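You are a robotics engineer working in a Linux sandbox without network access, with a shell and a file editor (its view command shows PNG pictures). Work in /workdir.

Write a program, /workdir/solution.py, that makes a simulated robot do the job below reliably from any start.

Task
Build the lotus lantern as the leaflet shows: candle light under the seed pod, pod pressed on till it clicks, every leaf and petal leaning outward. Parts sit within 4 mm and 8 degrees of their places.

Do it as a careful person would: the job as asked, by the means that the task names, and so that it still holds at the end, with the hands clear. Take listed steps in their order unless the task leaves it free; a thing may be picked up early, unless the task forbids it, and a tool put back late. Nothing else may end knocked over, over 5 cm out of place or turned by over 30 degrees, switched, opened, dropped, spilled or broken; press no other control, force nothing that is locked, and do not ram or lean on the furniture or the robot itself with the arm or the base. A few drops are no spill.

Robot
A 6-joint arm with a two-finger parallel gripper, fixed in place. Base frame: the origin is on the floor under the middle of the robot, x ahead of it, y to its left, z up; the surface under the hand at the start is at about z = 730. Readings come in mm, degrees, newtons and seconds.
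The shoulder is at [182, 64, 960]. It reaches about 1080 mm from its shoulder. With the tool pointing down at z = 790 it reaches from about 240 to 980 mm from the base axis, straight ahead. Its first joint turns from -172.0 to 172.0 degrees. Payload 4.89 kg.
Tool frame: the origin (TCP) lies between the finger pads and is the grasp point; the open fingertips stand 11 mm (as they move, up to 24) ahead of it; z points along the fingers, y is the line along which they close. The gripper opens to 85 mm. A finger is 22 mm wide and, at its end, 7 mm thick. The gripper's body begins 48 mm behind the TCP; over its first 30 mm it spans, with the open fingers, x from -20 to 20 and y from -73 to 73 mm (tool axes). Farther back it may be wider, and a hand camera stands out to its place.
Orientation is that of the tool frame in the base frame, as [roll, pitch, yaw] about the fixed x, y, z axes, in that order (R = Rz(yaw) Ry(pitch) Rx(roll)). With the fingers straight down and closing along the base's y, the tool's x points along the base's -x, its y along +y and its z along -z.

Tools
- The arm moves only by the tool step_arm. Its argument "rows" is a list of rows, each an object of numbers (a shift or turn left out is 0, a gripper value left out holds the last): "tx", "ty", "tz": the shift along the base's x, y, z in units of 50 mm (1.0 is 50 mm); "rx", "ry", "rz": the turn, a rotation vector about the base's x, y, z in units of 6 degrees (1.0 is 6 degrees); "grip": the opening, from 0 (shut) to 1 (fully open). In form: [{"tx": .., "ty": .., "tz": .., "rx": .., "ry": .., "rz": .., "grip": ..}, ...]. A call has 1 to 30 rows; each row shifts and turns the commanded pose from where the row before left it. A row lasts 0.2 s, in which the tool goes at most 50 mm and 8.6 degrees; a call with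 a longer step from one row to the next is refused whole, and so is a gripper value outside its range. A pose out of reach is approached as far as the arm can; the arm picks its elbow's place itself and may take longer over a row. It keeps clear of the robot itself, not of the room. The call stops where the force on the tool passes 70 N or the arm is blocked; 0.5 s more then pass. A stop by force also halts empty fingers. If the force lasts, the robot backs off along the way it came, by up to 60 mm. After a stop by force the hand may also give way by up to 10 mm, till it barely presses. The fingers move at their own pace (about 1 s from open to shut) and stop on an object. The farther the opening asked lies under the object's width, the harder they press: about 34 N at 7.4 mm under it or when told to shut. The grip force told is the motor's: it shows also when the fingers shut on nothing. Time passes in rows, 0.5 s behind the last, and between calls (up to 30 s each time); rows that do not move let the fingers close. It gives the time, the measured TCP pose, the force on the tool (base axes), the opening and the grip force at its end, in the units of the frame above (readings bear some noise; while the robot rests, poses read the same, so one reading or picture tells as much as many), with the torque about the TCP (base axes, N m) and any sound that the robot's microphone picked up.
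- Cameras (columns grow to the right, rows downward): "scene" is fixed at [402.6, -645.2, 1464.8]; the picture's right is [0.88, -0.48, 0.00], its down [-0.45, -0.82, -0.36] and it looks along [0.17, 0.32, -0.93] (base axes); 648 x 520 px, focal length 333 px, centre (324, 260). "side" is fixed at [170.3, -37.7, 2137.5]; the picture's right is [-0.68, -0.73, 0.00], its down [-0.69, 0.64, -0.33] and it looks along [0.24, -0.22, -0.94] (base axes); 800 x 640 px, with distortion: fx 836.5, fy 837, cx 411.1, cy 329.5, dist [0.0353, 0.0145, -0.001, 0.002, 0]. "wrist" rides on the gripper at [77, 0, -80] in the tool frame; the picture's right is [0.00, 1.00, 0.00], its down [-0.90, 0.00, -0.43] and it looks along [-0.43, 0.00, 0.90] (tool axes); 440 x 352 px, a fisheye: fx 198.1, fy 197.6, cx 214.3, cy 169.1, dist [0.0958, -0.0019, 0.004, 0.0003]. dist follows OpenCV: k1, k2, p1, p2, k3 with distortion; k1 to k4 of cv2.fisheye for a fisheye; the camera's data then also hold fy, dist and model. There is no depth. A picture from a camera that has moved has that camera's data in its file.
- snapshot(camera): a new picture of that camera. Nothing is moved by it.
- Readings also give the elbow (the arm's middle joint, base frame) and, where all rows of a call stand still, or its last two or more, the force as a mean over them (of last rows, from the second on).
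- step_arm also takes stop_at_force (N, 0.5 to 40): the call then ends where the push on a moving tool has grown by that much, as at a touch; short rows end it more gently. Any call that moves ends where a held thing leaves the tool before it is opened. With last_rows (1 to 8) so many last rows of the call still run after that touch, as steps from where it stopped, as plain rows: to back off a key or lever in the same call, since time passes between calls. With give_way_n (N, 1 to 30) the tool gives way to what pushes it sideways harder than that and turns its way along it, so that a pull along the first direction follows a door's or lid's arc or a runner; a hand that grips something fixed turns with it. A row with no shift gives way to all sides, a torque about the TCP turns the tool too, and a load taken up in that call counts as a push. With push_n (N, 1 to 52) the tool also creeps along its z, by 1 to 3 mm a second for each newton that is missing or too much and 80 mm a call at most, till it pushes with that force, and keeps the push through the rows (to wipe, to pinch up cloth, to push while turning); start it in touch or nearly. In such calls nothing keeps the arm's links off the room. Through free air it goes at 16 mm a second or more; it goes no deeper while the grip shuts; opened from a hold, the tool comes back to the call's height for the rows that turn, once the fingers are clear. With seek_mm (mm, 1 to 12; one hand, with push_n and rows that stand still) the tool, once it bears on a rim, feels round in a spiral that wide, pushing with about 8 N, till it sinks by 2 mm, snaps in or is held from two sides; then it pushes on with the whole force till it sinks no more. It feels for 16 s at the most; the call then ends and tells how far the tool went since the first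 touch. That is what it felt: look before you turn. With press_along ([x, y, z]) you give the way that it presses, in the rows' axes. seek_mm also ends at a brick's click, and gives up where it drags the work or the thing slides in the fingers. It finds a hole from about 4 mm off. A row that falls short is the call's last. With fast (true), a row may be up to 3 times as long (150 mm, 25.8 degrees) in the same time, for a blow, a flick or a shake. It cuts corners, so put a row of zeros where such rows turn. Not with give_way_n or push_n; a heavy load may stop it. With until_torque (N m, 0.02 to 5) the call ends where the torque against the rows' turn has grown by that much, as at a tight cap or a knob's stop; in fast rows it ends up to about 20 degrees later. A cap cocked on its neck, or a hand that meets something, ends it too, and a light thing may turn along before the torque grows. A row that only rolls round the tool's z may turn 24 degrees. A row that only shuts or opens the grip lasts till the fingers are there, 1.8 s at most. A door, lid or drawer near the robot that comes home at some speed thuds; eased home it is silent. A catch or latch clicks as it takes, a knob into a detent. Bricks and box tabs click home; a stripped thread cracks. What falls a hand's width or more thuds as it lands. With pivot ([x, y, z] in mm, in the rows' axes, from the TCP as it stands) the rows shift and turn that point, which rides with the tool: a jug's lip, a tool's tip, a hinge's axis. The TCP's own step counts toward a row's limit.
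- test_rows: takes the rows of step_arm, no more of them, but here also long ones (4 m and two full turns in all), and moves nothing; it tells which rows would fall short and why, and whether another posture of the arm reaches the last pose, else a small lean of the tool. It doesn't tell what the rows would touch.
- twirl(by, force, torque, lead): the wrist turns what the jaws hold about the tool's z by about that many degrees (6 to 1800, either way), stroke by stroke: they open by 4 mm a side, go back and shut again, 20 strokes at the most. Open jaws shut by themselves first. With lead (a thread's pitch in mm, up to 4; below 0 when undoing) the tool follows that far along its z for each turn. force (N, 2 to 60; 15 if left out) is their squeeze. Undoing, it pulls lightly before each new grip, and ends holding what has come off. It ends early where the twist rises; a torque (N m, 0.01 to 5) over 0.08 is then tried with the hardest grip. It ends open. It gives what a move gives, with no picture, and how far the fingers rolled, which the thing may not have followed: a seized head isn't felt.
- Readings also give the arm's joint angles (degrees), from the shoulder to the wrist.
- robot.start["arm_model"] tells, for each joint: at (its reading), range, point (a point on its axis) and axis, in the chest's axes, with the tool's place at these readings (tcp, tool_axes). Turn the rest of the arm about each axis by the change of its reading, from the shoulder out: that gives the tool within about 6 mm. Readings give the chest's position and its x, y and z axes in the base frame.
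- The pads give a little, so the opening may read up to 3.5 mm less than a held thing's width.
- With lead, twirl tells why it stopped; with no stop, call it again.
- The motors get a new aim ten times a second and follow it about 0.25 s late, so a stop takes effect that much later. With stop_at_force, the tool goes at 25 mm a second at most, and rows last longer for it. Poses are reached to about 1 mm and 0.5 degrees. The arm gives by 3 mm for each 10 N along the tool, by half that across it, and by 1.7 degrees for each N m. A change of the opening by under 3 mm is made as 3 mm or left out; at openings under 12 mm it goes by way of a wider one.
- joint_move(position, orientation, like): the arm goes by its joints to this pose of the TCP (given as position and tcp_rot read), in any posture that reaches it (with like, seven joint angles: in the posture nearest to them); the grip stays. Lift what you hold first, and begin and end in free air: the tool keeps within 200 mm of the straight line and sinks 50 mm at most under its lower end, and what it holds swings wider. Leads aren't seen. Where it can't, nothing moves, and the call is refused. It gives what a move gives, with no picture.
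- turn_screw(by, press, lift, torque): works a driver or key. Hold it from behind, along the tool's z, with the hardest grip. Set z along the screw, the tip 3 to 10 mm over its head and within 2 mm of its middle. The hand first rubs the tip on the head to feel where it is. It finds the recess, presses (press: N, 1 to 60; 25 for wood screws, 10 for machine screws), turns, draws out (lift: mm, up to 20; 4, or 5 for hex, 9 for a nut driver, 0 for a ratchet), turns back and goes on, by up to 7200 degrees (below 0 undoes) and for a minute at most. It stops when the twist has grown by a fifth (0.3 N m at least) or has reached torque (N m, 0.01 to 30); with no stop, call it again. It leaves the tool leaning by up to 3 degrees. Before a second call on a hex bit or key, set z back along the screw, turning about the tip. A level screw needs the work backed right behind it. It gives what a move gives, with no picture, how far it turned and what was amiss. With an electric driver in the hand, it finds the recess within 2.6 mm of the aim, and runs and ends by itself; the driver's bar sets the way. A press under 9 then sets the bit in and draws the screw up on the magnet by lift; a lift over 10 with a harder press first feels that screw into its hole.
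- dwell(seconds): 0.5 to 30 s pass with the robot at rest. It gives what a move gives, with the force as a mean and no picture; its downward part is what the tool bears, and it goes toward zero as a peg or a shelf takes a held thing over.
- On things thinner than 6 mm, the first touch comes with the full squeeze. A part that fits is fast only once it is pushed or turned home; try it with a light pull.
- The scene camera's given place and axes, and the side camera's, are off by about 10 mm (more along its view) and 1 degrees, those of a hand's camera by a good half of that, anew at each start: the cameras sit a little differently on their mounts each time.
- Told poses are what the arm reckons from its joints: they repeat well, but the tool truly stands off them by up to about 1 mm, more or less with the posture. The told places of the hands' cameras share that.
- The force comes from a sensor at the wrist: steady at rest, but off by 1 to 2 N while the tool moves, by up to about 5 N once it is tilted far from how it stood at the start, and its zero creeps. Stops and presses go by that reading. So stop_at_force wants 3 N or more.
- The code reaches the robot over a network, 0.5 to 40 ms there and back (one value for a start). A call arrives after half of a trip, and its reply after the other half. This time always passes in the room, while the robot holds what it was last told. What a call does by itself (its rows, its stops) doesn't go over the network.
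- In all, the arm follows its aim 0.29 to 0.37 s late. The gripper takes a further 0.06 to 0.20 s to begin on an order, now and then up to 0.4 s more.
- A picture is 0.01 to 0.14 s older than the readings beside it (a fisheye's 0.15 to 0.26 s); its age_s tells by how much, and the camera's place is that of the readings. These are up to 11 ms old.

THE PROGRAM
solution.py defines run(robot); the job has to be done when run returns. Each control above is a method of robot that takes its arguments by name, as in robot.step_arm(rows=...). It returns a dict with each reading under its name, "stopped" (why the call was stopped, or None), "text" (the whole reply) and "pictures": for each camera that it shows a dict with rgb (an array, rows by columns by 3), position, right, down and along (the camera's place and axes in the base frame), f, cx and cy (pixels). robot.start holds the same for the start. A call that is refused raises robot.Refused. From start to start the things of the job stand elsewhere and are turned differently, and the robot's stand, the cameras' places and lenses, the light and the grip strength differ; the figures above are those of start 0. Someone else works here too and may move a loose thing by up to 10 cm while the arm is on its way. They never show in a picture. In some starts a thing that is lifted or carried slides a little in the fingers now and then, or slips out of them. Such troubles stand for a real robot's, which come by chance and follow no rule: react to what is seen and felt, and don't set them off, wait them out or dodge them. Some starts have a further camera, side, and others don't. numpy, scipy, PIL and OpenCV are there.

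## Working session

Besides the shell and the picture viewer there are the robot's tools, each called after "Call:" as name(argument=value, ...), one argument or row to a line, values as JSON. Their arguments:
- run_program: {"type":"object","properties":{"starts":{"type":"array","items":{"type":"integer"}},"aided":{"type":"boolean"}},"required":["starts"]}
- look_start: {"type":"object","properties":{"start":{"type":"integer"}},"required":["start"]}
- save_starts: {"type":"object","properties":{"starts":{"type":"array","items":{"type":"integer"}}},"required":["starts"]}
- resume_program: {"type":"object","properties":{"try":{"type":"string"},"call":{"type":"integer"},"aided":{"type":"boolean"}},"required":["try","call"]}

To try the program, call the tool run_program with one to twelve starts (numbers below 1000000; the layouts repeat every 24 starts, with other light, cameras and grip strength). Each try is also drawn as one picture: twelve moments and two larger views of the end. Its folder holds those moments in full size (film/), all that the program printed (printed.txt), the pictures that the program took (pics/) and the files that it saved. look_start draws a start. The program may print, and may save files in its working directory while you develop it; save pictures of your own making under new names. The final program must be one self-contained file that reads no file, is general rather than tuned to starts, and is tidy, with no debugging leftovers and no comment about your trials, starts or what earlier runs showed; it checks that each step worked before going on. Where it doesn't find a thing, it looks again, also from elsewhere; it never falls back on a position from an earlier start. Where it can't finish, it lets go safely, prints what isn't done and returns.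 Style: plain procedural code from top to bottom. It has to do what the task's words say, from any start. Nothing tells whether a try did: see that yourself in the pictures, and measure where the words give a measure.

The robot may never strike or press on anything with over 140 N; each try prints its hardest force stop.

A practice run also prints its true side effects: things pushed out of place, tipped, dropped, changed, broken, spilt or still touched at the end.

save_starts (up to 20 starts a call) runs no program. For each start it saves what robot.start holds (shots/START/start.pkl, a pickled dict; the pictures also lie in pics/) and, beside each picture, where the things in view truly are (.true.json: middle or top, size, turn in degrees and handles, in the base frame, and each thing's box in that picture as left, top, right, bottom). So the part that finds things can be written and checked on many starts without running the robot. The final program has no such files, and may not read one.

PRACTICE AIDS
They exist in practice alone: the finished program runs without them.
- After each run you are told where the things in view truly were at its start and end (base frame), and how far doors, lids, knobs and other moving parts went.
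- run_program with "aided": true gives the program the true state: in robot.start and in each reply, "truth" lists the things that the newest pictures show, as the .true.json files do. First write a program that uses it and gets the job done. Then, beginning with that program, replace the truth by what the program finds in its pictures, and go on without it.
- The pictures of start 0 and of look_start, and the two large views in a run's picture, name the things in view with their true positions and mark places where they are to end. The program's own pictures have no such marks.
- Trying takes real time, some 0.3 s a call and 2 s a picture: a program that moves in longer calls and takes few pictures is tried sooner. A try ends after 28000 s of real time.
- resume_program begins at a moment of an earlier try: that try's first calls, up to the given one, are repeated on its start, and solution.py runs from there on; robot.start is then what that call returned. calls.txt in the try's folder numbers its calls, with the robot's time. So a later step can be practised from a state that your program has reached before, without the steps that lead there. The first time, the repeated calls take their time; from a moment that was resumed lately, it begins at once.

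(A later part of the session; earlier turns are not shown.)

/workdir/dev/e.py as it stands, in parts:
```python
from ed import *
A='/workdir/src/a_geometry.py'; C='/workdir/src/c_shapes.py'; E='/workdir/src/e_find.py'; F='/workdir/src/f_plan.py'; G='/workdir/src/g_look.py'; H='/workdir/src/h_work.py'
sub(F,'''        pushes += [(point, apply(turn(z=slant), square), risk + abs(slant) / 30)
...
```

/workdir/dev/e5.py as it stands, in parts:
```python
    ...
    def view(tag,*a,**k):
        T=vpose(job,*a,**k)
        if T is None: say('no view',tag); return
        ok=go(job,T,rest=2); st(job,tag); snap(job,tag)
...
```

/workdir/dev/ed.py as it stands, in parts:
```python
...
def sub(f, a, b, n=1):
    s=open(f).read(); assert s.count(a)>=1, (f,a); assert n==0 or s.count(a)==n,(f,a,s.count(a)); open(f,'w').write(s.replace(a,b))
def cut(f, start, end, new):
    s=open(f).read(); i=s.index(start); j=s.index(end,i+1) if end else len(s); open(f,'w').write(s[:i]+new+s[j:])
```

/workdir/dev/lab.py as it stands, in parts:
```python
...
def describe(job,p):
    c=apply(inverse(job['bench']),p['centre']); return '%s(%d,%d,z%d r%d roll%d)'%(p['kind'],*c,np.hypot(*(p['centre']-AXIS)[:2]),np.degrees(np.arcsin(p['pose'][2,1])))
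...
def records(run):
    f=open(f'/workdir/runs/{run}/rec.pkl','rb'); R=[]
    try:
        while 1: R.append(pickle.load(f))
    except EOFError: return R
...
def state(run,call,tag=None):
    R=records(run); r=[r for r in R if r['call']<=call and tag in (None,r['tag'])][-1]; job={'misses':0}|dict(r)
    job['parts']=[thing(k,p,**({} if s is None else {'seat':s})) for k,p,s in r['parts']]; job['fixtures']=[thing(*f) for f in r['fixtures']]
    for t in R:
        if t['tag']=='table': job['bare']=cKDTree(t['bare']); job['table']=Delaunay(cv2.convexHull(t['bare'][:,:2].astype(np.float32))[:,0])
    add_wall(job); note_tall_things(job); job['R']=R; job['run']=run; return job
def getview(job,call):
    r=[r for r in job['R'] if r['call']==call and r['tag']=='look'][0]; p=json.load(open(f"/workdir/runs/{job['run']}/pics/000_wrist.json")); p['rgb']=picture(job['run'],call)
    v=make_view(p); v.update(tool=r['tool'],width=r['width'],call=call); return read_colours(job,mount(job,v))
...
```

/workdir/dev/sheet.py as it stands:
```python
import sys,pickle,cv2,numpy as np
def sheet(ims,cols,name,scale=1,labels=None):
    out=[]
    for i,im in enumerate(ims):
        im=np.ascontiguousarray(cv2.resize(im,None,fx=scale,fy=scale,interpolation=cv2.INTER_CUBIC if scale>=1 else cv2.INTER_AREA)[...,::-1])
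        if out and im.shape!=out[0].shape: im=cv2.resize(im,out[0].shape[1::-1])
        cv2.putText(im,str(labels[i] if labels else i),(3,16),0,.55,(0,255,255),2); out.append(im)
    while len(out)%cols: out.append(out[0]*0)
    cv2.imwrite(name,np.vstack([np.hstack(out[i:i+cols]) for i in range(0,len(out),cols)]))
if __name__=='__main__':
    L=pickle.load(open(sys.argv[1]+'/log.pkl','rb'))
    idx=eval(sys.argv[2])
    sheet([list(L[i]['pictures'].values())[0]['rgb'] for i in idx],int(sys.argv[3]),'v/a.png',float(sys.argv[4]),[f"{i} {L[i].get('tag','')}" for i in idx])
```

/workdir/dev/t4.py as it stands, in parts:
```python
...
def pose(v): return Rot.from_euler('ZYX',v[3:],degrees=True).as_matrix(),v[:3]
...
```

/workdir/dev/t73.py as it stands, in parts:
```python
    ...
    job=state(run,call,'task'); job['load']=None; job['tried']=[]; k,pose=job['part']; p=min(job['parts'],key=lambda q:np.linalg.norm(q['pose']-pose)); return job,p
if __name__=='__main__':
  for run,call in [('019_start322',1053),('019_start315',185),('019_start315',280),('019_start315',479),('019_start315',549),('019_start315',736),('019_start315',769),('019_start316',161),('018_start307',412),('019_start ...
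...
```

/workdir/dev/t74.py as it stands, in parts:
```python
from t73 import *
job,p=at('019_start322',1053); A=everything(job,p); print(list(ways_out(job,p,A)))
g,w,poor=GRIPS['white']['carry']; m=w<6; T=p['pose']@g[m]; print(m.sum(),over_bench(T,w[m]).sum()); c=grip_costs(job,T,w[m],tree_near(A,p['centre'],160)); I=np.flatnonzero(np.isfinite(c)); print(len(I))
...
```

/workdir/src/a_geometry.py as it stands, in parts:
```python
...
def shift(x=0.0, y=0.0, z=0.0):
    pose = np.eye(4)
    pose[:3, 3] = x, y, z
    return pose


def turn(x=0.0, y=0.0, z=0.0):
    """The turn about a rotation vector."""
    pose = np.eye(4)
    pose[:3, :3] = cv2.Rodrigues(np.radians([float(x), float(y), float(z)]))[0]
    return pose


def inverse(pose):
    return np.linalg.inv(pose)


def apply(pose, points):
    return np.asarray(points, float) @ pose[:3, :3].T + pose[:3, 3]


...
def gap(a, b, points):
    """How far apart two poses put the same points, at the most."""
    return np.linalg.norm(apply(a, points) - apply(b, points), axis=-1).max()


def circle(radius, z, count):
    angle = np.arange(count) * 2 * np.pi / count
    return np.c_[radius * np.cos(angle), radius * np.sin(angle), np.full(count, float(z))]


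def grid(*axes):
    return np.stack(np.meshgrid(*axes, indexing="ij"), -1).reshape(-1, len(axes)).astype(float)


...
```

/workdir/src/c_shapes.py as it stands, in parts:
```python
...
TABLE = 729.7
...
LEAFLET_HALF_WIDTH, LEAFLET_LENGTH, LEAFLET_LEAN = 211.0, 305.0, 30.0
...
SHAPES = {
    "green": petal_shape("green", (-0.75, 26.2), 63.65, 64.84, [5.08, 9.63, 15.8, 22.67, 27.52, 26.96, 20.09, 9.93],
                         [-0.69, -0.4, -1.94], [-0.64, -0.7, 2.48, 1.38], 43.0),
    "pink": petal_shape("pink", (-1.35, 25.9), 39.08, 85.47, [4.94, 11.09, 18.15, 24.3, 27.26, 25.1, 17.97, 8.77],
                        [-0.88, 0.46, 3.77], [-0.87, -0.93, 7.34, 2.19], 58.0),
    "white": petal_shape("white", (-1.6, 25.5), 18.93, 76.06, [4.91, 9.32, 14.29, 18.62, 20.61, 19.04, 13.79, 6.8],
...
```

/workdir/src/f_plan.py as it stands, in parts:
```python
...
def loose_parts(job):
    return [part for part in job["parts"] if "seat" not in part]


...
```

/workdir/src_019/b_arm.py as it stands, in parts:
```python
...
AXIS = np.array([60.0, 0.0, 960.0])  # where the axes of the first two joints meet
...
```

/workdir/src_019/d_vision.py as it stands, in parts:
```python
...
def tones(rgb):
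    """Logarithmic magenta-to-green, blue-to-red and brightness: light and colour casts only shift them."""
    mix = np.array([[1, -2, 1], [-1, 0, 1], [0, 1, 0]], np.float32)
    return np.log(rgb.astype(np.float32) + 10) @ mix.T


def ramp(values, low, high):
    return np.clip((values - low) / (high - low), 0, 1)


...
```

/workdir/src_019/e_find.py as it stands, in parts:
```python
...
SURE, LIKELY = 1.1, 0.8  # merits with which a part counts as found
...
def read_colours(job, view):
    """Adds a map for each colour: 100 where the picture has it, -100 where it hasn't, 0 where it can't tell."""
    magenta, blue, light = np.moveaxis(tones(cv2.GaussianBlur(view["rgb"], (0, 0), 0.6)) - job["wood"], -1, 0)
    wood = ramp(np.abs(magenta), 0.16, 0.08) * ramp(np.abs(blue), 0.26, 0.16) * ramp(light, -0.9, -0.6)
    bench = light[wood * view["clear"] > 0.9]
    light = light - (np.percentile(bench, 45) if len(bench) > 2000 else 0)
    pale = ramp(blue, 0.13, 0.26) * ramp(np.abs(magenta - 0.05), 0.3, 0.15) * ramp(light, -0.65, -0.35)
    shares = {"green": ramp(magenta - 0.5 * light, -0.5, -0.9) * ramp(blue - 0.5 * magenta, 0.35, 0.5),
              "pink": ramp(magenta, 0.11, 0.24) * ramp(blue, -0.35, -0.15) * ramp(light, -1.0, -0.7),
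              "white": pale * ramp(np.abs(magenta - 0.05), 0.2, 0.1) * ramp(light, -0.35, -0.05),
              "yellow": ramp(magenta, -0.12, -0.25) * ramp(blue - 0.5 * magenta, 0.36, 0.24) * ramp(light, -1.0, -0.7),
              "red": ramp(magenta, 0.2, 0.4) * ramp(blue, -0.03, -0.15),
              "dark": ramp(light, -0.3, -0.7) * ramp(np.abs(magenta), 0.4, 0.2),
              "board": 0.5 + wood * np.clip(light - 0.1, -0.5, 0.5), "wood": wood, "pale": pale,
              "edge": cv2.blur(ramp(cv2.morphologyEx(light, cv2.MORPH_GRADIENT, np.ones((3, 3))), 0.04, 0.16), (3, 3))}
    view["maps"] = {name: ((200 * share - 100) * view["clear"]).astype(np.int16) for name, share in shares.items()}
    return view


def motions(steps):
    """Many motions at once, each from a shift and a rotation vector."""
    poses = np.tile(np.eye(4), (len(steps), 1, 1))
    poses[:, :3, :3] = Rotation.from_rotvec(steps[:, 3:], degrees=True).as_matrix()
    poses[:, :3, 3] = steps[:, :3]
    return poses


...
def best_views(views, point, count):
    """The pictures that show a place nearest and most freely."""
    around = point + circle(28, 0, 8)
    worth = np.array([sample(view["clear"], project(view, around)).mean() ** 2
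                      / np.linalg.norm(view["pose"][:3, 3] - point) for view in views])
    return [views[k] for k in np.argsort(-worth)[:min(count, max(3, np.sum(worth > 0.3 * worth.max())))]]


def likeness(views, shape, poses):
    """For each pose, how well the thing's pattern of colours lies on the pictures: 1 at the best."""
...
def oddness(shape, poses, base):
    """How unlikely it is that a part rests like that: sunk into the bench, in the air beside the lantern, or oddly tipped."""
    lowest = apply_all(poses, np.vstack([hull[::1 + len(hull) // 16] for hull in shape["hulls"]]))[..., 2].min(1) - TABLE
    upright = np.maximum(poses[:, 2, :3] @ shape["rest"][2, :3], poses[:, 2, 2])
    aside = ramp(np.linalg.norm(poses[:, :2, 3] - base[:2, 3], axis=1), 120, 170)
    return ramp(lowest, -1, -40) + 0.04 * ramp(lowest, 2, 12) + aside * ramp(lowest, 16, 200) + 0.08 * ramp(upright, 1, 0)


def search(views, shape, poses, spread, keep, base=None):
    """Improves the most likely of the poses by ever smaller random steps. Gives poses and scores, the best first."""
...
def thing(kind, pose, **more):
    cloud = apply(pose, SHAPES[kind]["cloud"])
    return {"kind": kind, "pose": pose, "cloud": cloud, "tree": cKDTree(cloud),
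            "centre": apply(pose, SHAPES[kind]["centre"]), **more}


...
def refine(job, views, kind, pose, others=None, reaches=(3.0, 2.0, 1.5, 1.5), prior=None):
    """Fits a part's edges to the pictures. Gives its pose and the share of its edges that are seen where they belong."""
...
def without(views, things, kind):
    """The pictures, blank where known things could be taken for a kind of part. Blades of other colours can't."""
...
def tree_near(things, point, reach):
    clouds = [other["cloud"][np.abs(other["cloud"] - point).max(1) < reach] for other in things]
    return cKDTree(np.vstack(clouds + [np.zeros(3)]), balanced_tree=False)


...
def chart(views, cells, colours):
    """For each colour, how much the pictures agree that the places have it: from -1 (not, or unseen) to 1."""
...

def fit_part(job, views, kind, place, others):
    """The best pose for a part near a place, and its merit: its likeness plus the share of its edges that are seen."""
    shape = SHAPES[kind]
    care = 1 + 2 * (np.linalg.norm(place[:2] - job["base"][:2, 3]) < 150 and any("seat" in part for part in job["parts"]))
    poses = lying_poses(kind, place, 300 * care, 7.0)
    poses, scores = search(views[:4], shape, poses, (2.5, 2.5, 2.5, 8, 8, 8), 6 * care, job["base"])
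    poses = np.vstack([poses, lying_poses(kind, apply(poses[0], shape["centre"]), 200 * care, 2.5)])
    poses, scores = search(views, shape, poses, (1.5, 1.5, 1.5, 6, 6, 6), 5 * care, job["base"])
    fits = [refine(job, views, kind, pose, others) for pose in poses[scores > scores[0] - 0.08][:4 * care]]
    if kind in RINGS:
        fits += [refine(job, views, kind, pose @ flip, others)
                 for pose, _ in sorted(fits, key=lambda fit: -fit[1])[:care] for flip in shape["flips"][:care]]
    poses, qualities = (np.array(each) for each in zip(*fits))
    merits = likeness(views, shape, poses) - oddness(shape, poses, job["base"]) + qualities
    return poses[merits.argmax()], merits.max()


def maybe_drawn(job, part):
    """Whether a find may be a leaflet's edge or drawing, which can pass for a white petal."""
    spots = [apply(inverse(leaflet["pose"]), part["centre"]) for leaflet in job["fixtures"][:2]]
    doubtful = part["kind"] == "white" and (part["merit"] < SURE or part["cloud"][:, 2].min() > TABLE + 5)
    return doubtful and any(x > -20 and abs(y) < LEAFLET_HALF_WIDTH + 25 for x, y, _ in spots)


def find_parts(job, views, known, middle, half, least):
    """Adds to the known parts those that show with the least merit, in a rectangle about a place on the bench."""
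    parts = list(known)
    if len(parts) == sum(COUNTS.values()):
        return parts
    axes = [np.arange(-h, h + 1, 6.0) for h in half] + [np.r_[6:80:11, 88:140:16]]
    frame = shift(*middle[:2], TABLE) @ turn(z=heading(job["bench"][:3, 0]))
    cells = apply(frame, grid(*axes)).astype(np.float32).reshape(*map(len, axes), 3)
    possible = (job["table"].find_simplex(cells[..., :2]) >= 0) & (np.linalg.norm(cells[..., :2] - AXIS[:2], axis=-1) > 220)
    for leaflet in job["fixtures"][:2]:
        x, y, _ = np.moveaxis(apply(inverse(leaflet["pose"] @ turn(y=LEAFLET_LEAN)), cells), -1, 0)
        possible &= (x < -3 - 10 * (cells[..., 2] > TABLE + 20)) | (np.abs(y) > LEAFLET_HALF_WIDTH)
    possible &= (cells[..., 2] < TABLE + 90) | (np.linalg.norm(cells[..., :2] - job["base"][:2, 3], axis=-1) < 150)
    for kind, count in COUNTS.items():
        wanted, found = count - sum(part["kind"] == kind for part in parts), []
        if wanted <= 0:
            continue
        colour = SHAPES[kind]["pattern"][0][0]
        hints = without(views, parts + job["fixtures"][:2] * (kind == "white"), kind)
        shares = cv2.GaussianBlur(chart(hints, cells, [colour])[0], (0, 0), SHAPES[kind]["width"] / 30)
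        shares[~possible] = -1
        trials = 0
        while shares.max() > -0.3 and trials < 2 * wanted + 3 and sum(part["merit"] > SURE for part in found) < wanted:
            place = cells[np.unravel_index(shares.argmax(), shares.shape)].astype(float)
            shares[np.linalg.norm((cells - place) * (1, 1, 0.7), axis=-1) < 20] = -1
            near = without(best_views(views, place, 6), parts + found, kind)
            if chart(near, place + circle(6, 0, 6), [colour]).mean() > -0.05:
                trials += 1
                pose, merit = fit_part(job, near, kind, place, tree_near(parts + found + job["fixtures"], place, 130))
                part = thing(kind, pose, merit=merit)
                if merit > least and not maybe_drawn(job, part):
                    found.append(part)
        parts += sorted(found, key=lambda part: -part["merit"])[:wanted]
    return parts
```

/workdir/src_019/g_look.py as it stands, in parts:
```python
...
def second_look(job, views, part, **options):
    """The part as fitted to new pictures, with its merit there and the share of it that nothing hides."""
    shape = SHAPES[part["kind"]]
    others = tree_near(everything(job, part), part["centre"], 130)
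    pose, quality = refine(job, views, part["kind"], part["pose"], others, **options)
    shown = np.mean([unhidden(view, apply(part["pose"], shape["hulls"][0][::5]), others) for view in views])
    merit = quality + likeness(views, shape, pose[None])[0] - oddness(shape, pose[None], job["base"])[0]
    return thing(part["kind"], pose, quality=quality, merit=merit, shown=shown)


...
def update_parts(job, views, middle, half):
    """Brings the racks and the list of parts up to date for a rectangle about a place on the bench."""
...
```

View /tmp/o.png

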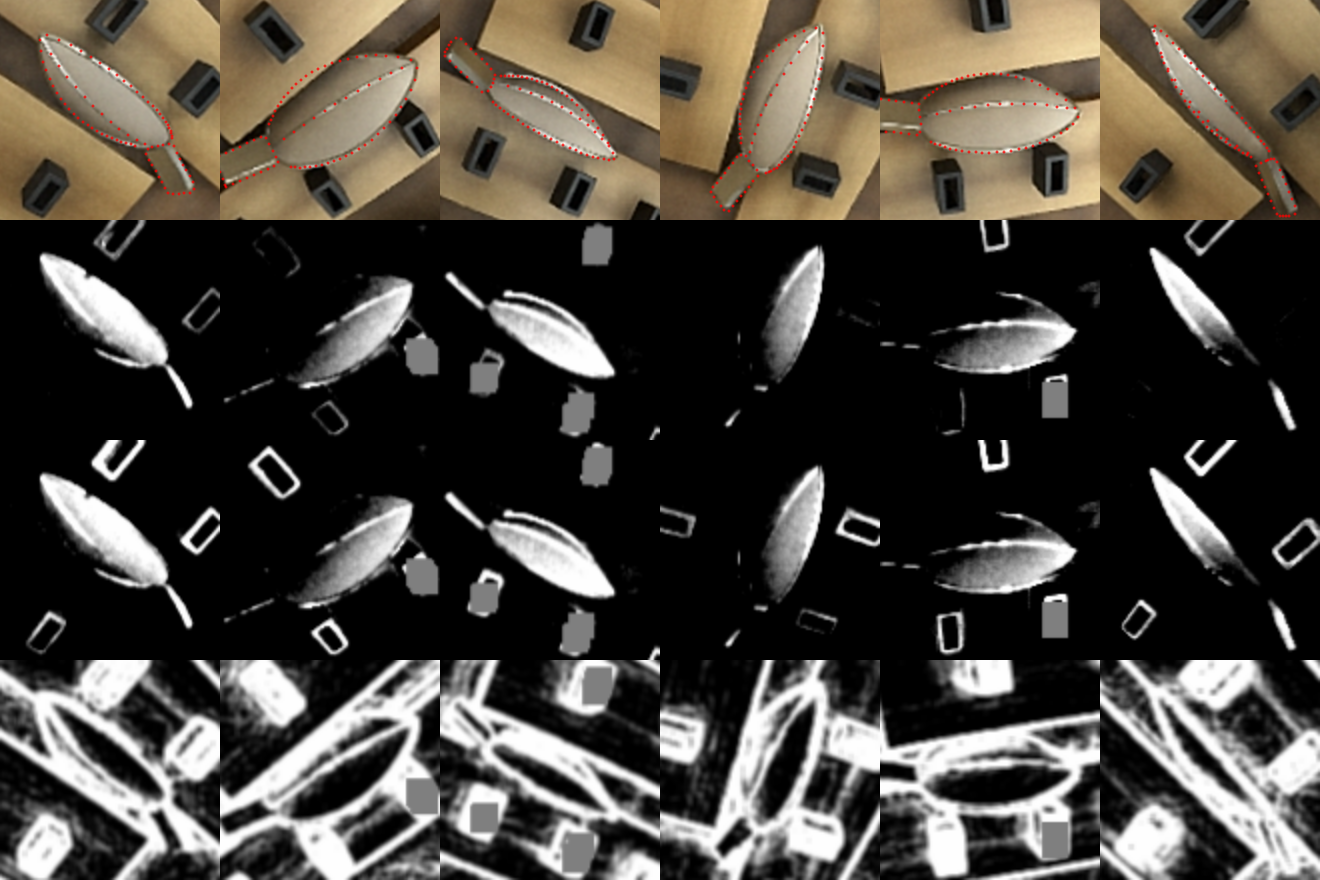

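```bash
cd /workdir/dev; cat > t76.py <<'E'
from lab import *
import lab
def replay(run,call,verbose=True):
    R=records(run); i=[k for k,r in enumerate(R) if r['tag']=='update' and r['call']==call][0]; u=R[i]
    job=state(run,call,'look'); job['load']=None
    V=[getview(job,c) for c in u['views']]
    fp=lab.fit_part
    def spy(job,views,kind,place,others):
        r=fp(job,views,kind,place,others)
        if verbose: print('   fit',kind,apply(inverse(job['bench']),place).round(),'->',describe(job,thing(kind,r[0])),'%.2f'%r[1])
        return r
    lab.fit_part=spy; t=time.time(); update_parts(job,V,u['middle'],u['half']); lab.fit_part=fp
    print(run,call,len(V),'%.1fs'%(time.time()-t),len(job['parts']),[describe(job,p)+' %.2f'%p.get('merit',9) for p in loose_parts(job)][-5:])
    return job,V
if __name__=='__main__':
    run='019_start322'
    print([(r['call'],len(r['views'])) for r in records(run) if r['tag']=='update' and r['call']>1040 and (len(r['views'])>3 or r['call']<1100)])
    for c in eval(sys.argv[1]): replay(run,c)
E
python3 t76.py "[1043,1061]"
```

```text
[(1043, 3), (1061, 3), (1085, 12), (1095, 5), (1164, 5), (1265, 12), (1275, 5), (1305, 5), (1335, 5), (1365, 5), (1395, 5), (1425, 5), (1455, 5), (1485, 5), (1515, 5), (1545, 5), (1576, 5), (1606, 5), (1636, 5), (1666, 5), (1696, 5), (1726, 5), (1756, 5), (1787, 5), (2487, 12), (2497, 5), (2521, 12), (2531, 5), (2561, 5), (2592, 5), (2622, 5), (2830, 12), (2840, 5), (2864, 12), (2874, 5), (2905, 5), (2935, 5), (2965, 5), (2995, 5), (3025, 5)]
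   fit white [  34. -209.   28.] -> white(21,-203,z26 r834 roll-15) 0.48
   fit white [  52. -215.   17.] -> white(45,-216,z17 r861 roll48) 1.02
   fit white [  22. -215.    6.] -> white(29,-216,z17 r848 roll48) 0.56
   fit white [  46. -215.   50.] -> white(32,-214,z26 r849 roll-23) 0.57
   fit white [ 202. -191.   50.] -> white(207,-203,z62 r984 roll13) 1.00
   fit white [  34. -209.   28.] -> white(21,-203,z26 r834 roll-15) 0.48
   fit white [  52. -215.   17.] -> white(45,-216,z17 r861 roll48) 1.02
   fit white [ 202. -191.   50.] -> white(207,-203,z62 r984 roll13) 1.00
   fit white [ 190. -185.   72.] -> white(208,-200,z61 r983 roll15) 0.84
   fit white [ 202. -119.   39.] -> white(200,-119,z27 r935 roll-30) 0.73
019_start322 1043 3 1.5s 20 ['white(-219,-53,z6 r555 roll0) 9.00', 'white(-230,175,z6 r417 roll0) 9.00', 'white(-272,40,z6 r452 roll-1) 9.00', 'white(45,-216,z17 r861 roll48) 1.02']
   fit white [  29. -209.   17.] -> white(37,-212,z55 r852 roll10) 0.41
   fit white [203. -89.  50.] -> white(204,-98,z50 r928 roll-14) 0.72
   fit white [ 179. -107.   72.] -> white(181,-109,z54 r913 roll8) 0.63
   fit white [ 167. -125.   88.] -> white(167,-116,z82 r905 roll-12) 0.59
   fit white [ 203. -185.   39.] -> white(205,-189,z29 r975 roll-1) 0.68
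   fit white [  29. -209.   17.] -> white(37,-212,z55 r852 roll10) 0.41
   fit white [203. -89.  50.] -> white(204,-98,z50 r928 roll-14) 0.72
   fit white [ 179. -107.   72.] -> white(181,-109,z54 r913 roll8) 0.63
   fit white [ 167. -125.   88.] -> white(167,-116,z82 r905 roll-12) 0.59
   fit white [ 203. -185.   39.] -> white(205,-189,z29 r975 roll-1) 0.68
019_start322 1061 3 1.4s 19 ['white(-219,-53,z6 r555 roll0) 9.00', 'white(-230,175,z6 r417 roll0) 9.00', 'white(-272,40,z6 r452 roll-1) 9.00']
```

```bash
cd /workdir/dev; cat > t77.py <<'E'
from lab import *
ims=[]
for run,c in [('019_start322',1057),('019_start322',1075),('019_start321',1268-2),('019_start313',40),('019_start315',40),('019_start317',40)]:
    C=[r['call'] for r in records(run) if r['tag']=='look']; c=min(C,key=lambda x:abs(x-c))
    job=state(run,max(c,100)); v=getview(job,c)
    m,b,l=np.moveaxis(tones(cv2.GaussianBlur(v['rgb'],(0,0),.6))-job['wood'],-1,0)
    dim=ramp(b,.05,.14)*ramp(abs(m-.02),.2,.1)*ramp(l,-.6,-.3)
    g=lambda x: np.dstack([x*255]*3)
    ims.append(cv2.resize(np.vstack([v['rgb'],g(v['maps']['white']/200+.5),g(dim)]).astype(np.uint8),None,fx=.6,fy=.6,interpolation=cv2.INTER_AREA))
cv2.imwrite('/tmp/o.png',np.hstack(ims)[...,::-1])
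E
python3 t77.py
```

```text
(no output)
```

View /tmp/o.png

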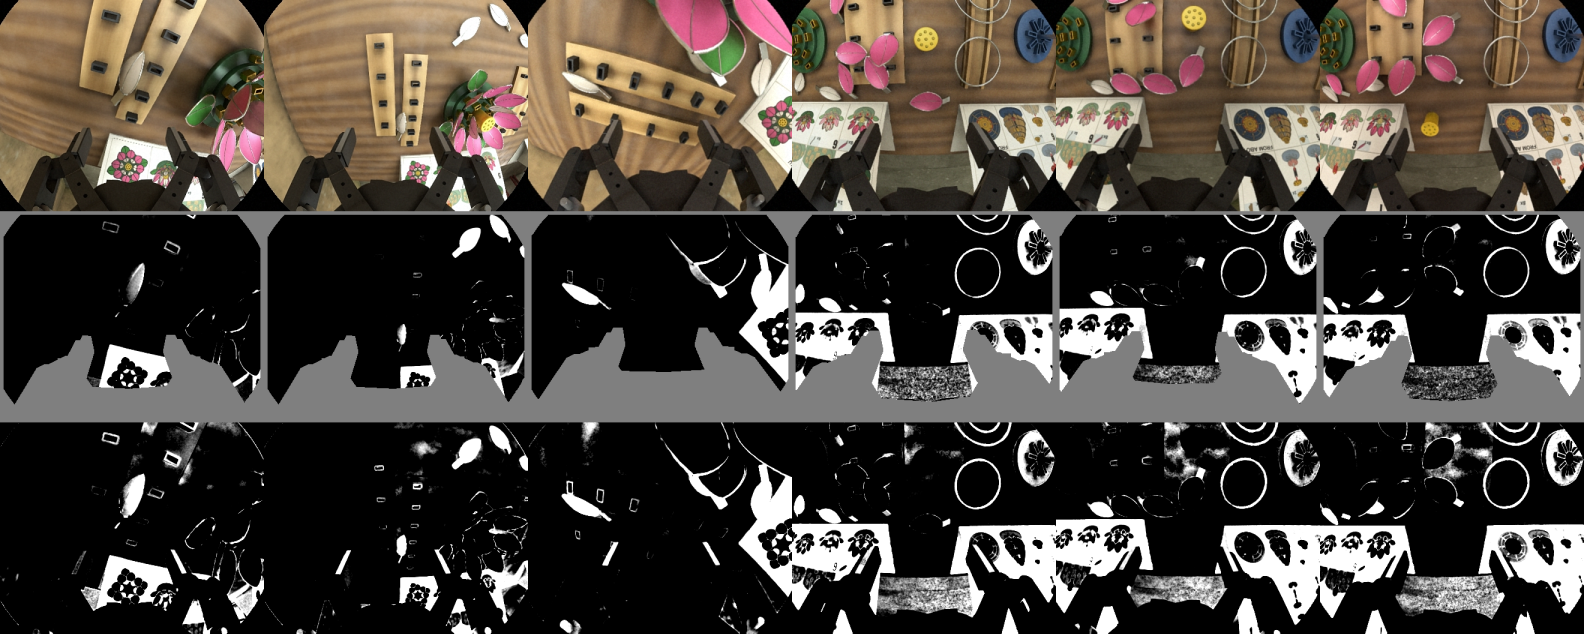

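```bash
cd /workdir/dev; cat > t78.py <<'E'
from lab import *
import lab
run='019_start322'; job=state(run,1053,'task'); k,pose=job['part']; P=thing(k,pose)
def dimmed(job,v,lo,hi):
    m,b,l=np.moveaxis(tones(cv2.GaussianBlur(v['rgb'],(0,0),.6))-job['wood'],-1,0)
    dim=((200*ramp(b,lo,hi)*ramp(abs(m-.02),.2,.1)*ramp(l,-.6,-.3)-100)*v['clear']).astype(np.int16)
    return dict(v,maps=v['maps']|{'white':dim})
lp=lab.lying_poses
def lp2(kind, place, count, scatter=4.0):
    shape, chance = SHAPES[kind], np.random.default_rng(2)
    ways = [(shape["rest"], 4), (shape["rest"], 20), (shape["rest"], 20), (shape["rest"], 45), (np.eye(4), 3),(shape["overturned"], 4), (shape["overturned"], 35)]+[(turn(x=s)@shape['rest'],15) for s in (-60,60)]
    poses = []
    for attitude, wobble in ways:
        steps = chance.normal(size=(count, 6)) * (1, 1, 1.5, 0, 0, 0) * scatter
        steps[:, 5] = np.arange(count) * 360 / count
        poses.append(motions(steps) @ motions(chance.normal(size=(count, 6)) * (0, 0, 0, wobble, wobble, 0)) @ attitude)
    return shift(*place) @ np.vstack(poses) @ shift(*-shape["centre"])
print((pose@inverse(SHAPES[k]['rest']))[2])
for call in (1043,1061,1085,1265,2487,2521,2830,2864):
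    u=[r for r in records(run) if r['tag']=='update' and r['call']==call][0]; job=state(run,call,'look'); V0=[getview(job,c) for c in u['views']]
    job['parts']=[q for q in job['parts'] if np.linalg.norm(q['centre']-P['centre'])>10]
    oth=tree_near(job['parts']+job['fixtures'],P['centre'],130)
    for name,V in (('std',V0),('dim',[dimmed(job,v,.05,.14) for v in V0]),('mid',[dimmed(job,v,.05,.22) for v in V0])):
        near=best_views(V,P['centre'],6); s=second_look(job,near,P)
        cells=(P['centre']+grid(np.arange(-36,37,6),np.arange(-36,37,6),[-11,0,11])).astype(np.float32).reshape(13,13,3,3)
        sh=cv2.GaussianBlur(chart(V,cells,['white'])[0],(0,0),41/30); place=cells[np.unravel_index(sh.argmax(),sh.shape)].astype(float)
        o=''
        for f in (lp,lp2):
            lab.lying_poses=f; p,m=fit_part(job,near,k,place,oth); o+=' | %.2f gap %3.0f'%(m,gap(p,pose,SHAPES[k]['hulls'][0]))
        print(call,name,'true q%.2f m%.2f'%(s['quality'],s['merit']),'share %.2f near %.2f'%(sh.max(),chart(near,place+circle(6,0,6),['white']).mean()),o)
E
python3 t78.py
```

```text
[  0.05   0.75  -0.66 747.28]
1043 std true q0.84 m1.05 share 0.26 near 0.65  | 0.59 gap  42 | 0.59 gap  42
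1043 dim true q0.84 m1.17 share 0.64 near 0.85  | 1.16 gap   0 | 0.68 gap  42
1043 mid true q0.84 m1.13 share 0.52 near 0.81  | 1.11 gap   0 | 0.61 gap  62
1061 std true q0.83 m0.93 share -0.03 near 0.41  | 0.46 gap  67 | 0.41 gap  81
1061 dim true q0.83 m1.14 share 0.48 near 0.85  | 0.52 gap  47 | 0.58 gap  86
1061 mid true q0.83 m1.06 share 0.32 near 0.77  | 0.57 gap  43 | 0.62 gap  84
1085 std true q0.65 m0.79 share 0.05 near 0.51  | 0.57 gap  44 | 0.57 gap  44
1085 dim true q0.65 m0.94 share 0.37 near 0.63  | 0.67 gap  41 | 0.92 gap   3
1085 mid true q0.65 m0.88 share 0.23 near 0.53  | 0.63 gap  43 | 0.61 gap  78
1265 std true q0.67 m0.87 share 0.17 near 0.57  | 0.77 gap  98 | 0.74 gap  98
1265 dim true q0.67 m0.97 share 0.43 near 0.67  | 0.72 gap  42 | 0.97 gap   2
1265 mid true q0.67 m0.94 share 0.36 near 0.55  | 0.65 gap  78 | 0.65 gap  80
2487 std true q0.65 m0.71 share -0.01 near 0.34  | 0.40 gap  77 | 0.41 gap  54
2487 dim true q0.65 m0.82 share 0.33 near 0.60  | 0.56 gap  82 | 0.61 gap  42
2487 mid true q0.65 m0.78 share 0.20 near 0.58  | 0.58 gap  42 | 0.58 gap  42
2521 std true q0.65 m0.77 share 0.05 near 0.52  | 0.47 gap  67 | 0.67 gap  80
2521 dim true q0.65 m0.90 share 0.38 near 0.63  | 0.86 gap  78 | 0.86 gap  78
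2521 mid true q0.65 m0.85 share 0.23 near 0.50  | 0.68 gap  42 | 0.86 gap   4
2830 std true q0.71 m0.91 share 0.16 near 0.55  | 0.73 gap  99 | 0.73 gap  99
2830 dim true q0.71 m1.01 share 0.42 near 0.64  | 1.01 gap   2 | 1.01 gap   2
2830 mid true q0.71 m0.98 share 0.34 near 0.56  | 0.62 gap  85 | 0.62 gap  85
2864 std true q0.67 m0.74 share -0.06 near 0.34  | 0.55 gap   3 | 0.55 gap   3
2864 dim true q0.67 m0.85 share 0.32 near 0.61  | 0.66 gap  78 | 0.66 gap  78
2864 mid true q0.67 m0.81 share 0.19 near 0.57  | 0.48 gap  84 | 0.51 gap  83
```

```bash
cd /workdir/dev; cat > t79.py <<'E'
from lab import *
import lab
src=open('t78.py').read(); exec(src[src.index('run='):src.index('print((pose')])
def fit2(job, views, kind, place, others, care, f):
    shape = SHAPES[kind]
    poses = f(kind, place, 300 * care, 7.0)
    poses, scores = search(views[:4], shape, poses, (2.5, 2.5, 2.5, 8, 8, 8), 6 * care, job["base"])
    poses = np.vstack([poses, f(kind, apply(poses[0], shape["centre"]), 200 * care, 2.5)])
    poses, scores = search(views, shape, poses, (1.5, 1.5, 1.5, 6, 6, 6), 5 * care, job["base"])
    fits = [refine(job, views, kind, pose, others) for pose in poses[scores > scores[0] - 0.08][:4 * care]]
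    fits += [refine(job, views, kind, pose @ flip, others) for pose, _ in sorted(fits, key=lambda fit: -fit[1])[:care] for flip in shape["flips"][:care]]
    def best():
        poses, qualities = (np.array(each) for each in zip(*fits))
        merits = likeness(views, shape, poses) - oddness(shape, poses, job["base"]) + qualities
        return poses[merits.argmax()], merits.max()
    a=best()
    fits += [refine(job, views, kind, pose @ flip, others,(7,5,4,3,2,1.5,1.5)) for pose, _ in sorted(fits, key=lambda fit: -fit[1])[:3] for flip in shape["flips"]+[np.eye(4)]]
    return a,best()
for call in (1043,1061,1085,1265,2487,2521,2830,2864):
    u=[r for r in records(run) if r['tag']=='update' and r['call']==call][0]; job=state(run,call,'look'); V0=[getview(job,c) for c in u['views']]
    job['parts']=[q for q in job['parts'] if np.linalg.norm(q['centre']-P['centre'])>10]
    oth=tree_near(job['parts']+job['fixtures'],P['centre'],130)
    for name,V in (('std',V0),('dim',[dimmed(job,v,.05,.14) for v in V0])):
        near=best_views(V,P['centre'],6); s=second_look(job,near,P)
        cells=(P['centre']+grid(np.arange(-36,37,6),np.arange(-36,37,6),[-11,0,11])).astype(np.float32).reshape(13,13,3,3)
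        sh=cv2.GaussianBlur(chart(V,cells,['white'])[0],(0,0),41/30); place=cells[np.unravel_index(sh.argmax(),sh.shape)].astype(float)
        o='';t=time.time()
        for f in (lp,lp2):
            for p,m in fit2(job,near,k,place,oth,3,f): o+=' | %.2f gap %3.0f'%(m,gap(p,pose,SHAPES[k]['hulls'][0]))
        print(call,name,'true q%.2f m%.2f'%(s['quality'],s['merit']),o,'%.1fs'%(time.time()-t))
E
python3 t79.py
```

```text
1043 std true q0.84 m1.05  | 1.05 gap   1 | 1.05 gap   1 | 1.05 gap   1 | 1.05 gap   1 1.4s
1043 dim true q0.84 m1.17  | 0.78 gap  14 | 0.97 gap   3 | 1.18 gap   0 | 1.18 gap   0 1.7s
1061 std true q0.83 m0.93  | 0.46 gap  58 | 0.47 gap  79 | 0.46 gap  58 | 0.46 gap  58 1.4s
1061 dim true q0.83 m1.14  | 1.15 gap   2 | 1.15 gap   2 | 1.15 gap   2 | 1.15 gap   2 1.5s
1085 std true q0.65 m0.79  | 0.75 gap  81 | 0.78 gap   4 | 0.78 gap   3 | 0.78 gap   3 2.9s
1085 dim true q0.65 m0.94  | 0.95 gap   3 | 0.95 gap   3 | 0.95 gap   3 | 0.95 gap   3 2.3s
1265 std true q0.67 m0.87  | 0.77 gap  98 | 0.77 gap  98 | 0.77 gap  98 | 0.77 gap  98 3.3s
1265 dim true q0.67 m0.97  | 0.98 gap   2 | 0.98 gap   3 | 0.98 gap   2 | 0.98 gap   3 2.9s
2487 std true q0.65 m0.71  | 0.50 gap  87 | 0.50 gap  87 | 0.50 gap  87 | 0.50 gap  87 2.8s
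2487 dim true q0.65 m0.82  | 0.84 gap   1 | 0.84 gap   1 | 0.84 gap   1 | 0.84 gap   1 3.1s
2521 std true q0.65 m0.77  | 0.71 gap  80 | 0.75 gap   5 | 0.57 gap  50 | 0.57 gap  50 3.0s
2521 dim true q0.65 m0.90  | 0.89 gap  80 | 0.89 gap  80 | 0.89 gap   4 | 0.89 gap   4 2.8s
2830 std true q0.71 m0.91  | 0.88 gap   2 | 0.91 gap   4 | 0.89 gap   2 | 0.91 gap   4 3.3s
2830 dim true q0.71 m1.01  | 1.01 gap   2 | 1.01 gap   2 | 1.01 gap   2 | 1.01 gap   2 2.8s
2864 std true q0.67 m0.74  | 0.52 gap  89 | 0.53 gap  89 | 0.52 gap  89 | 0.53 gap  89 2.9s
2864 dim true q0.67 m0.85  | 0.85 gap   1 | 0.85 gap   1 | 0.85 gap   1 | 0.85 gap   1 3.1s
```

```bash
cd /workdir/dev; python3 - <<'E'
from ed import *
f='/workdir/src/e_find.py'
sub(f,'''              "yellow": ramp(magenta''','''              "shaded white": ramp(blue, 0.05, 0.14) * ramp(np.abs(magenta - 0.02), 0.2, 0.1) * ramp(light, -0.6, -0.3),
              "yellow": ramp(magenta''')
sub(f,'''(shape["overturned"], 4), (shape["overturned"], 35)]''','''(shape["overturned"], 4), (shape["overturned"], 35), (turn(x=90), 25), (turn(x=-90), 25)]''')
sub(f,'''def fit_part(job, views, kind, place, others):''','''def fit_part(job, views, kind, place, others, care):''')
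sub(f,'''    care = 1 + 2 * (np.linalg.norm(place[:2] - job["base"][:2, 3]) < 150 and any("seat" in part for part in job["parts"]))
''','')
sub(f,'''    return poses[merits.argmax()], merits.max()
''','''    return thing(kind, poses[merits.argmax()], merit=merits.max())
''')
sub(f,'''def find_parts(job''','''def part_near(job, views, kind, place, known, thorough):
    """The best fit of a part near a place. At the lantern or when being thorough, a poor fit is tried again with more care."""
    others = tree_near(known + job["fixtures"], place, 130)
    at_lantern = np.linalg.norm(place[:2] - job["base"][:2, 3]) < 150 and any("seat" in part for part in known)
    fits = [fit_part(job, without(views, known, kind), kind, place, others, 3 if at_lantern else 1)]
    if thorough and 0.3 < fits[0]["merit"] < SURE and not maybe_drawn(job, fits[0]):
        shaded = [dict(view, maps=view["maps"] | {"white": view["maps"]["shaded white"]}) for view in views]
        fits.append(fit_part(job, without(shaded, known, kind), kind, place, others, 3))
    return max(fits, key=lambda part: part["merit"])


def find_parts(job''')
cut(f,'''            near = without(best_views(views, place, 6), parts + found, kind)''','''        parts += sorted(found''','''            near = best_views(views, place, 6)
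            if chart(without(near, parts + found, kind), place + circle(6, 0, 6), [colour]).mean() > -0.05:
                part = part_near(job, near, kind, place, parts + found, least < SURE)
                trials += 0.5 if maybe_drawn(job, part) else 1
                if part["merit"] > least and not maybe_drawn(job, part):
                    found.append(part)
''')
g='/workdir/src/g_look.py'
sub(g,'''    merit = quality + likeness(views, shape, pose[None])[0] - oddness(shape, pose[None], job["base"])[0]
''','''    merit = quality + max(likeness(views, shape, pose[None])[0] - oddness(shape, pose[None], job["base"])[0], quality - 0.4)
''')
s=open('t76.py').read()
s=s.replace('def spy(job,views,kind,place,others):','def spy(job,views,kind,place,others,care):').replace('fp(job,views,kind,place,others)','fp(job,views,kind,place,others,care)').replace("describe(job,thing(kind,r[0])),'%.2f'%r[1]","describe(job,r),'%.2f'%r['merit'],care")
open('t76.py','w').write(s)
E
python3 t76.py "[1061,1085,2487,2521,2864]" | cut -c1-220; grep -n "parts" ../runs/019_start322/out.txt | awk -F: '$1>300' | grep "0\.[89][0-9]'\|1\.0[0-9]'" | cut -c1-200
```

```text
[(1043, 3), (1061, 3), (1085, 12), (1095, 5), (1164, 5), (1265, 12), (1275, 5), (1305, 5), (1335, 5), (1365, 5), (1395, 5), (1425, 5), (1455, 5), (1485, 5), (1515, 5), (1545, 5), (1576, 5), (1606, 5), (1636, 5), (1666, 5
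   fit white [  29. -209.   17.] -> white(27,-208,z27 r841 roll12) 0.48 1
   fit white [203. -89.  50.] -> white(204,-98,z50 r928 roll-14) 0.72 1
   fit white [ 179. -107.   72.] -> white(181,-109,z54 r913 roll8) 0.63 1
   fit white [ 167. -125.   88.] -> white(167,-116,z82 r905 roll-12) 0.59 1
   fit white [ 203. -185.   39.] -> white(204,-191,z24 r975 roll-33) 0.69 1
   fit white [185. -83.  61.] -> white(189,-81,z50 r907 roll29) 0.68 1
   fit white [ 197. -107.   39.] -> white(201,-86,z31 r920 roll52) 0.65 1
   fit white [ 179. -131.   61.] -> white(197,-125,z35 r935 roll5) 0.62 1
019_start322 1061 3 2.1s 20 ['white(-219,-53,z6 r555 roll0) 9.00', 'white(-230,175,z6 r417 roll0) 9.00', 'white(-272,40,z6 r452 roll-1) 9.00', 'white(45,-216,z16 r861 roll48) 1.26']
   fit white [298. 436.  28.] -> white(294,452,z14 r920 roll-21) 0.92 1
   fit white [274. 436.  28.] -> white(278,458,z7 r905 roll-7) 0.92 1
   fit white [-410.  256.   88.] -> white(-409,252,z66 r223 roll-3) 0.43 1
   fit white [322. 436.  17.] -> white(343,455,z15 r969 roll-26) 0.86 1
   fit white [304. 412.  39.] -> white(297,433,z26 r921 roll10) 0.84 1
   fit white [250. 436.  17.] -> white(251,455,z13 r878 roll-28) 0.94 1
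   fit white [340. 430.  28.] -> white(345,433,z30 r969 roll-12) 0.87 1
   fit white [358. 436.  17.] -> white(377,448,z17 r1002 roll18) 0.93 1
   fit white [  28. -212.   28.] -> white(43,-216,z15 r859 roll-50) 0.72 1
   fit white [298. 436.  28.] -> white(294,452,z14 r920 roll-21) 0.92 1
   fit white [274. 436.  28.] -> white(278,458,z7 r905 roll-7) 0.92 1
   fit white [-410.  256.   88.] -> white(-409,252,z66 r223 roll-3) 0.43 1
   fit white [-410.  256.   88.] -> white(-413,250,z66 r220 roll-8) 0.51 3
   fit white [322. 436.  17.] -> white(343,455,z15 r969 roll-26) 0.86 1
   fit white [304. 412.  39.] -> white(297,433,z26 r921 roll10) 0.84 1
   fit white [250. 436.  17.] -> white(251,455,z13 r878 roll-28) 0.94 1
   fit white [340. 430.  28.] -> white(345,433,z30 r969 roll-12) 0.87 1
   fit white [358. 436.  17.] -> white(377,448,z17 r1002 roll18) 0.93 1
   fit white [  28. -212.   28.] -> white(43,-216,z15 r859 roll-50) 0.72 1
   fit white [  28. -212.   28.] -> white(45,-216,z16 r861 roll46) 0.94 3
019_start322 1085 12 9.2s 20 ['white(-218,-53,z6 r555 roll-1) 1.56', 'white(-230,175,z6 r417 roll0) 1.64', 'white(-272,40,z5 r452 roll-1) 1.61', 'white(45,-216,z16 r861 roll46) 0.94']
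   fit white [334. 436.  28.] -> white(332,439,z26 r957 roll-70) 0.81 1
   fit white [310. 436.  28.] -> white(315,434,z24 r939 roll-70) 0.83 1
   fit white [286. 436.  28.] -> white(291,456,z11 r918 roll-15) 0.80 1
   fit white [358. 436.  17.] -> white(354,455,z16 r980 roll36) 0.82 1
   fit white [262. 436.  17.] -> white(270,451,z18 r896 roll-21) 0.89 1
   fit white [298. 430.  50.] -> white(299,455,z15 r926 roll-23) 0.78 1
   fit white [322. 430.  50.] -> white(312,432,z25 r936 roll65) 0.80 1
   fit white [238. 436.  17.] -> white(262,451,z16 r889 roll-24) 0.84 1
   fit white [274. 430.  50.] -> white(273,452,z16 r900 roll-16) 0.82 1
   fit white [  28. -212.   28.] -> white(39,-208,z7 r851 roll-3) 0.50 1
   fit white [334. 436.  28.] -> white(332,439,z26 r957 roll-70) 0.81 1
   fit white [310. 436.  28.] -> white(315,434,z24 r939 roll-70) 0.83 1
   fit white [286. 436.  28.] -> white(291,456,z11 r918 roll-15) 0.80 1
   fit white [358. 436.  17.] -> white(354,455,z16 r980 roll36) 0.82 1
   fit white [262. 436.  17.] -> white(270,451,z18 r896 roll-21) 0.89 1
   fit white [298. 430.  50.] -> white(299,455,z15 r926 roll-23) 0.78 1
   fit white [322. 430.  50.] -> white(312,432,z25 r936 roll65) 0.80 1
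   fit white [238. 436.  17.] -> white(262,451,z16 r889 roll-24) 0.84 1
   fit white [274. 430.  50.] -> white(273,452,z16 r900 roll-16) 0.82 1
   fit white [  28. -212.   28.] -> white(39,-208,z7 r851 roll-3) 0.50 1
   fit white [  28. -212.   28.] -> white(44,-216,z15 r860 roll49) 0.90 3
019_start322 2487 12 11.7s 20 ['white(44,-216,z15 r860 roll49) 0.90']
   fit white [298. 436.  28.] -> white(292,451,z14 r918 roll-24) 0.93 1
   fit white [274. 436.  28.] -> white(281,457,z6 r908 roll-5) 0.90 1
   fit white [-410.  256.   88.] -> white(-419,281,z72 r205 roll12) 0.22 1
   fit white [322. 436.  17.] -> white(351,461,z23 r978 roll-2) 0.91 1
   fit white [304. 412.  39.] -> white(298,437,z23 r923 roll12) 0.87 1
   fit white [250. 436.  17.] -> white(265,439,z24 r890 roll-27) 0.89 1
   fit white [328. 418.  28.] -> white(348,431,z27 r972 roll-6) 0.80 1
   fit white [346. 436.  17.] -> white(354,449,z23 r980 roll-13) 1.01 1
   fit white [  28. -212.   28.] -> white(42,-217,z17 r859 roll-48) 0.75 1
   fit white [298. 436.  28.] -> white(292,451,z14 r918 roll-24) 0.93 1
   fit white [274. 436.  28.] -> white(281,457,z6 r908 roll-5) 0.90 1
   fit white [-410.  256.   88.] -> white(-419,281,z72 r205 roll12) 0.22 1
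   fit white [322. 436.  17.] -> white(351,461,z23 r978 roll-2) 0.91 1
   fit white [304. 412.  39.] -> white(298,437,z23 r923 roll12) 0.87 1
   fit white [250. 436.  17.] -> white(265,439,z24 r890 roll-27) 0.89 1
   fit white [328. 418.  28.] -> white(348,431,z27 r972 roll-6) 0.80 1
   fit white [346. 436.  17.] -> white(354,449,z23 r980 roll-13) 1.01 1
   fit white [  28. -212.   28.] -> white(42,-217,z17 r859 roll-48) 0.75 1
   fit white [  28. -212.   28.] -> white(44,-217,z16 r861 roll46) 0.90 3
019_start322 2521 12 8.7s 20 ['white(44,-217,z16 r861 roll46) 0.90']
   fit white [328. 436.  28.] -> white(333,435,z25 r957 roll-69) 0.81 1
   fit white [304. 436.  28.] -> white(302,433,z23 r926 roll72) 0.83 1
   fit white [280. 436.  28.] -> white(283,433,z22 r907 roll70) 0.82 1
   fit white [352. 436.  17.] -> white(353,455,z15 r980 roll32) 0.81 1
   fit white [256. 436.  17.] -> white(266,455,z1 r893 roll18) 0.81 1
   fit white [316. 430.  50.] -> white(314,438,z23 r938 roll-85) 0.78 1
   fit white [292. 430.  50.] -> white(295,454,z16 r921 roll-23) 0.76 1
   fit white [232. 436.  17.] -> white(244,457,z5 r872 roll-2) 0.88 1
   fit white [274. 424.  61.] -> white(288,433,z24 r912 roll66) 0.85 1
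   fit white [304. 418.  72.] -> white(293,424,z57 r917 roll10) 0.47 1
   fit white [328. 436.  28.] -> white(333,435,z25 r957 roll-69) 0.81 1
   fit white [304. 436.  28.] -> white(302,433,z23 r926 roll72) 0.83 1
   fit white [280. 436.  28.] -> white(283,433,z22 r907 roll70) 0.82 1
   fit white [352. 436.  17.] -> white(353,455,z15 r980 roll32) 0.81 1
   fit white [256. 436.  17.] -> white(266,455,z1 r893 roll18) 0.81 1
   fit white [316. 430.  50.] -> white(314,438,z23 r938 roll-85) 0.78 1
   fit white [292. 430.  50.] -> white(295,454,z16 r921 roll-23) 0.76 1
   fit white [232. 436.  17.] -> white(244,457,z5 r872 roll-2) 0.88 1
   fit white [274. 424.  61.] -> white(288,433,z24 r912 roll66) 0.85 1
   fit white [304. 418.  72.] -> white(293,424,z57 r917 roll10) 0.47 1
019_start322 2864 12 9.2s 19 []
484:1864 2787  parts 20 new ['white(26,-224,z39 r851 t35) 0.84'] gone [] doubted 0
680:2642 3902   parts 20 new ['white(-404,333,z47 r213 t45) 0.82'] gone [] doubted 0
```

```bash
cd /workdir/dev; python3 - <<'E'
from ed import *
f='/workdir/src/e_find.py'
cut(f,'''    possible = (job["table"].find_simplex''','''    possible &= (cells[..., 2] < TABLE + 90)''','''    possible = (job["table"].find_simplex(cells[..., :2]) >= 0) & (np.linalg.norm(cells[..., :2] - AXIS[:2], axis=-1) > 260)
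    by_paper = np.zeros_like(possible)
    for leaflet in job["fixtures"][:2]:
        x, y, z = np.moveaxis(apply(inverse(leaflet["pose"] @ turn(y=LEAFLET_LEAN)), cells), -1, 0)
        possible &= (x < -3 - 10 * (cells[..., 2] > TABLE + 20)) | (np.abs(y) > LEAFLET_HALF_WIDTH)
        by_paper |= (x > -50) & (np.abs(y) < LEAFLET_HALF_WIDTH + 40) & (z > 20)
''')
sub(f,'''        shares[~possible] = -1
''','''        shares[by_paper] -= 0.6 * (kind == "white")
        shares[~possible] = -1
''')
E
python3 t76.py "[1085,2487,2521,2864]" | cut -c1-220 | grep -v "  fit white .* 1$"
```

```text
[(1043, 3), (1061, 3), (1085, 12), (1095, 5), (1164, 5), (1265, 12), (1275, 5), (1305, 5), (1335, 5), (1365, 5), (1395, 5), (1425, 5), (1455, 5), (1485, 5), (1515, 5), (1545, 5), (1576, 5), (1606, 5), (1636, 5), (1666, 5
   fit white [  28. -212.   28.] -> white(45,-216,z16 r861 roll46) 0.94 3
   fit white [286. 394.  50.] -> white(284,419,z32 r907 roll4) 0.63 3
   fit white [184. 412.  88.] -> white(178,414,z71 r800 roll36) 0.89 3
   fit white [244. 382.  72.] -> white(238,392,z61 r859 roll29) 0.59 3
   fit white [ 178. -122.   72.] -> white(173,-140,z45 r921 roll-35) 0.84 3
019_start322 1085 12 11.6s 20 ['white(-218,-53,z6 r555 roll-1) 1.56', 'white(-230,175,z6 r417 roll0) 1.64', 'white(-272,40,z5 r452 roll-1) 1.61', 'white(45,-216,z16 r861 roll46) 0.94']
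   fit white [  28. -212.   28.] -> white(44,-216,z15 r860 roll49) 0.90 3
   fit white [178. 112.  88.] -> white(177,107,z57 r827 roll-4) 0.89 3
019_start322 2487 12 13.3s 20 ['white(44,-216,z15 r860 roll49) 0.90']
   fit white [  28. -212.   28.] -> white(44,-217,z16 r861 roll46) 0.90 3
   fit white [184. 412.  88.] -> white(179,416,z70 r802 roll34) 0.91 3
   fit white [256. 388.  72.] -> white(248,401,z36 r869 roll-21) 0.78 3
   fit white [238. 376.  72.] -> white(245,396,z58 r866 roll41) 0.62 3
019_start322 2521 12 9.6s 20 ['white(179,416,z70 r802 roll34) 0.91']
   fit white [  28. -212.   28.] -> white(44,-216,z18 r860 roll47) 0.86 3
019_start322 2864 12 10.5s 20 ['white(44,-216,z18 r860 roll47) 0.86']
```

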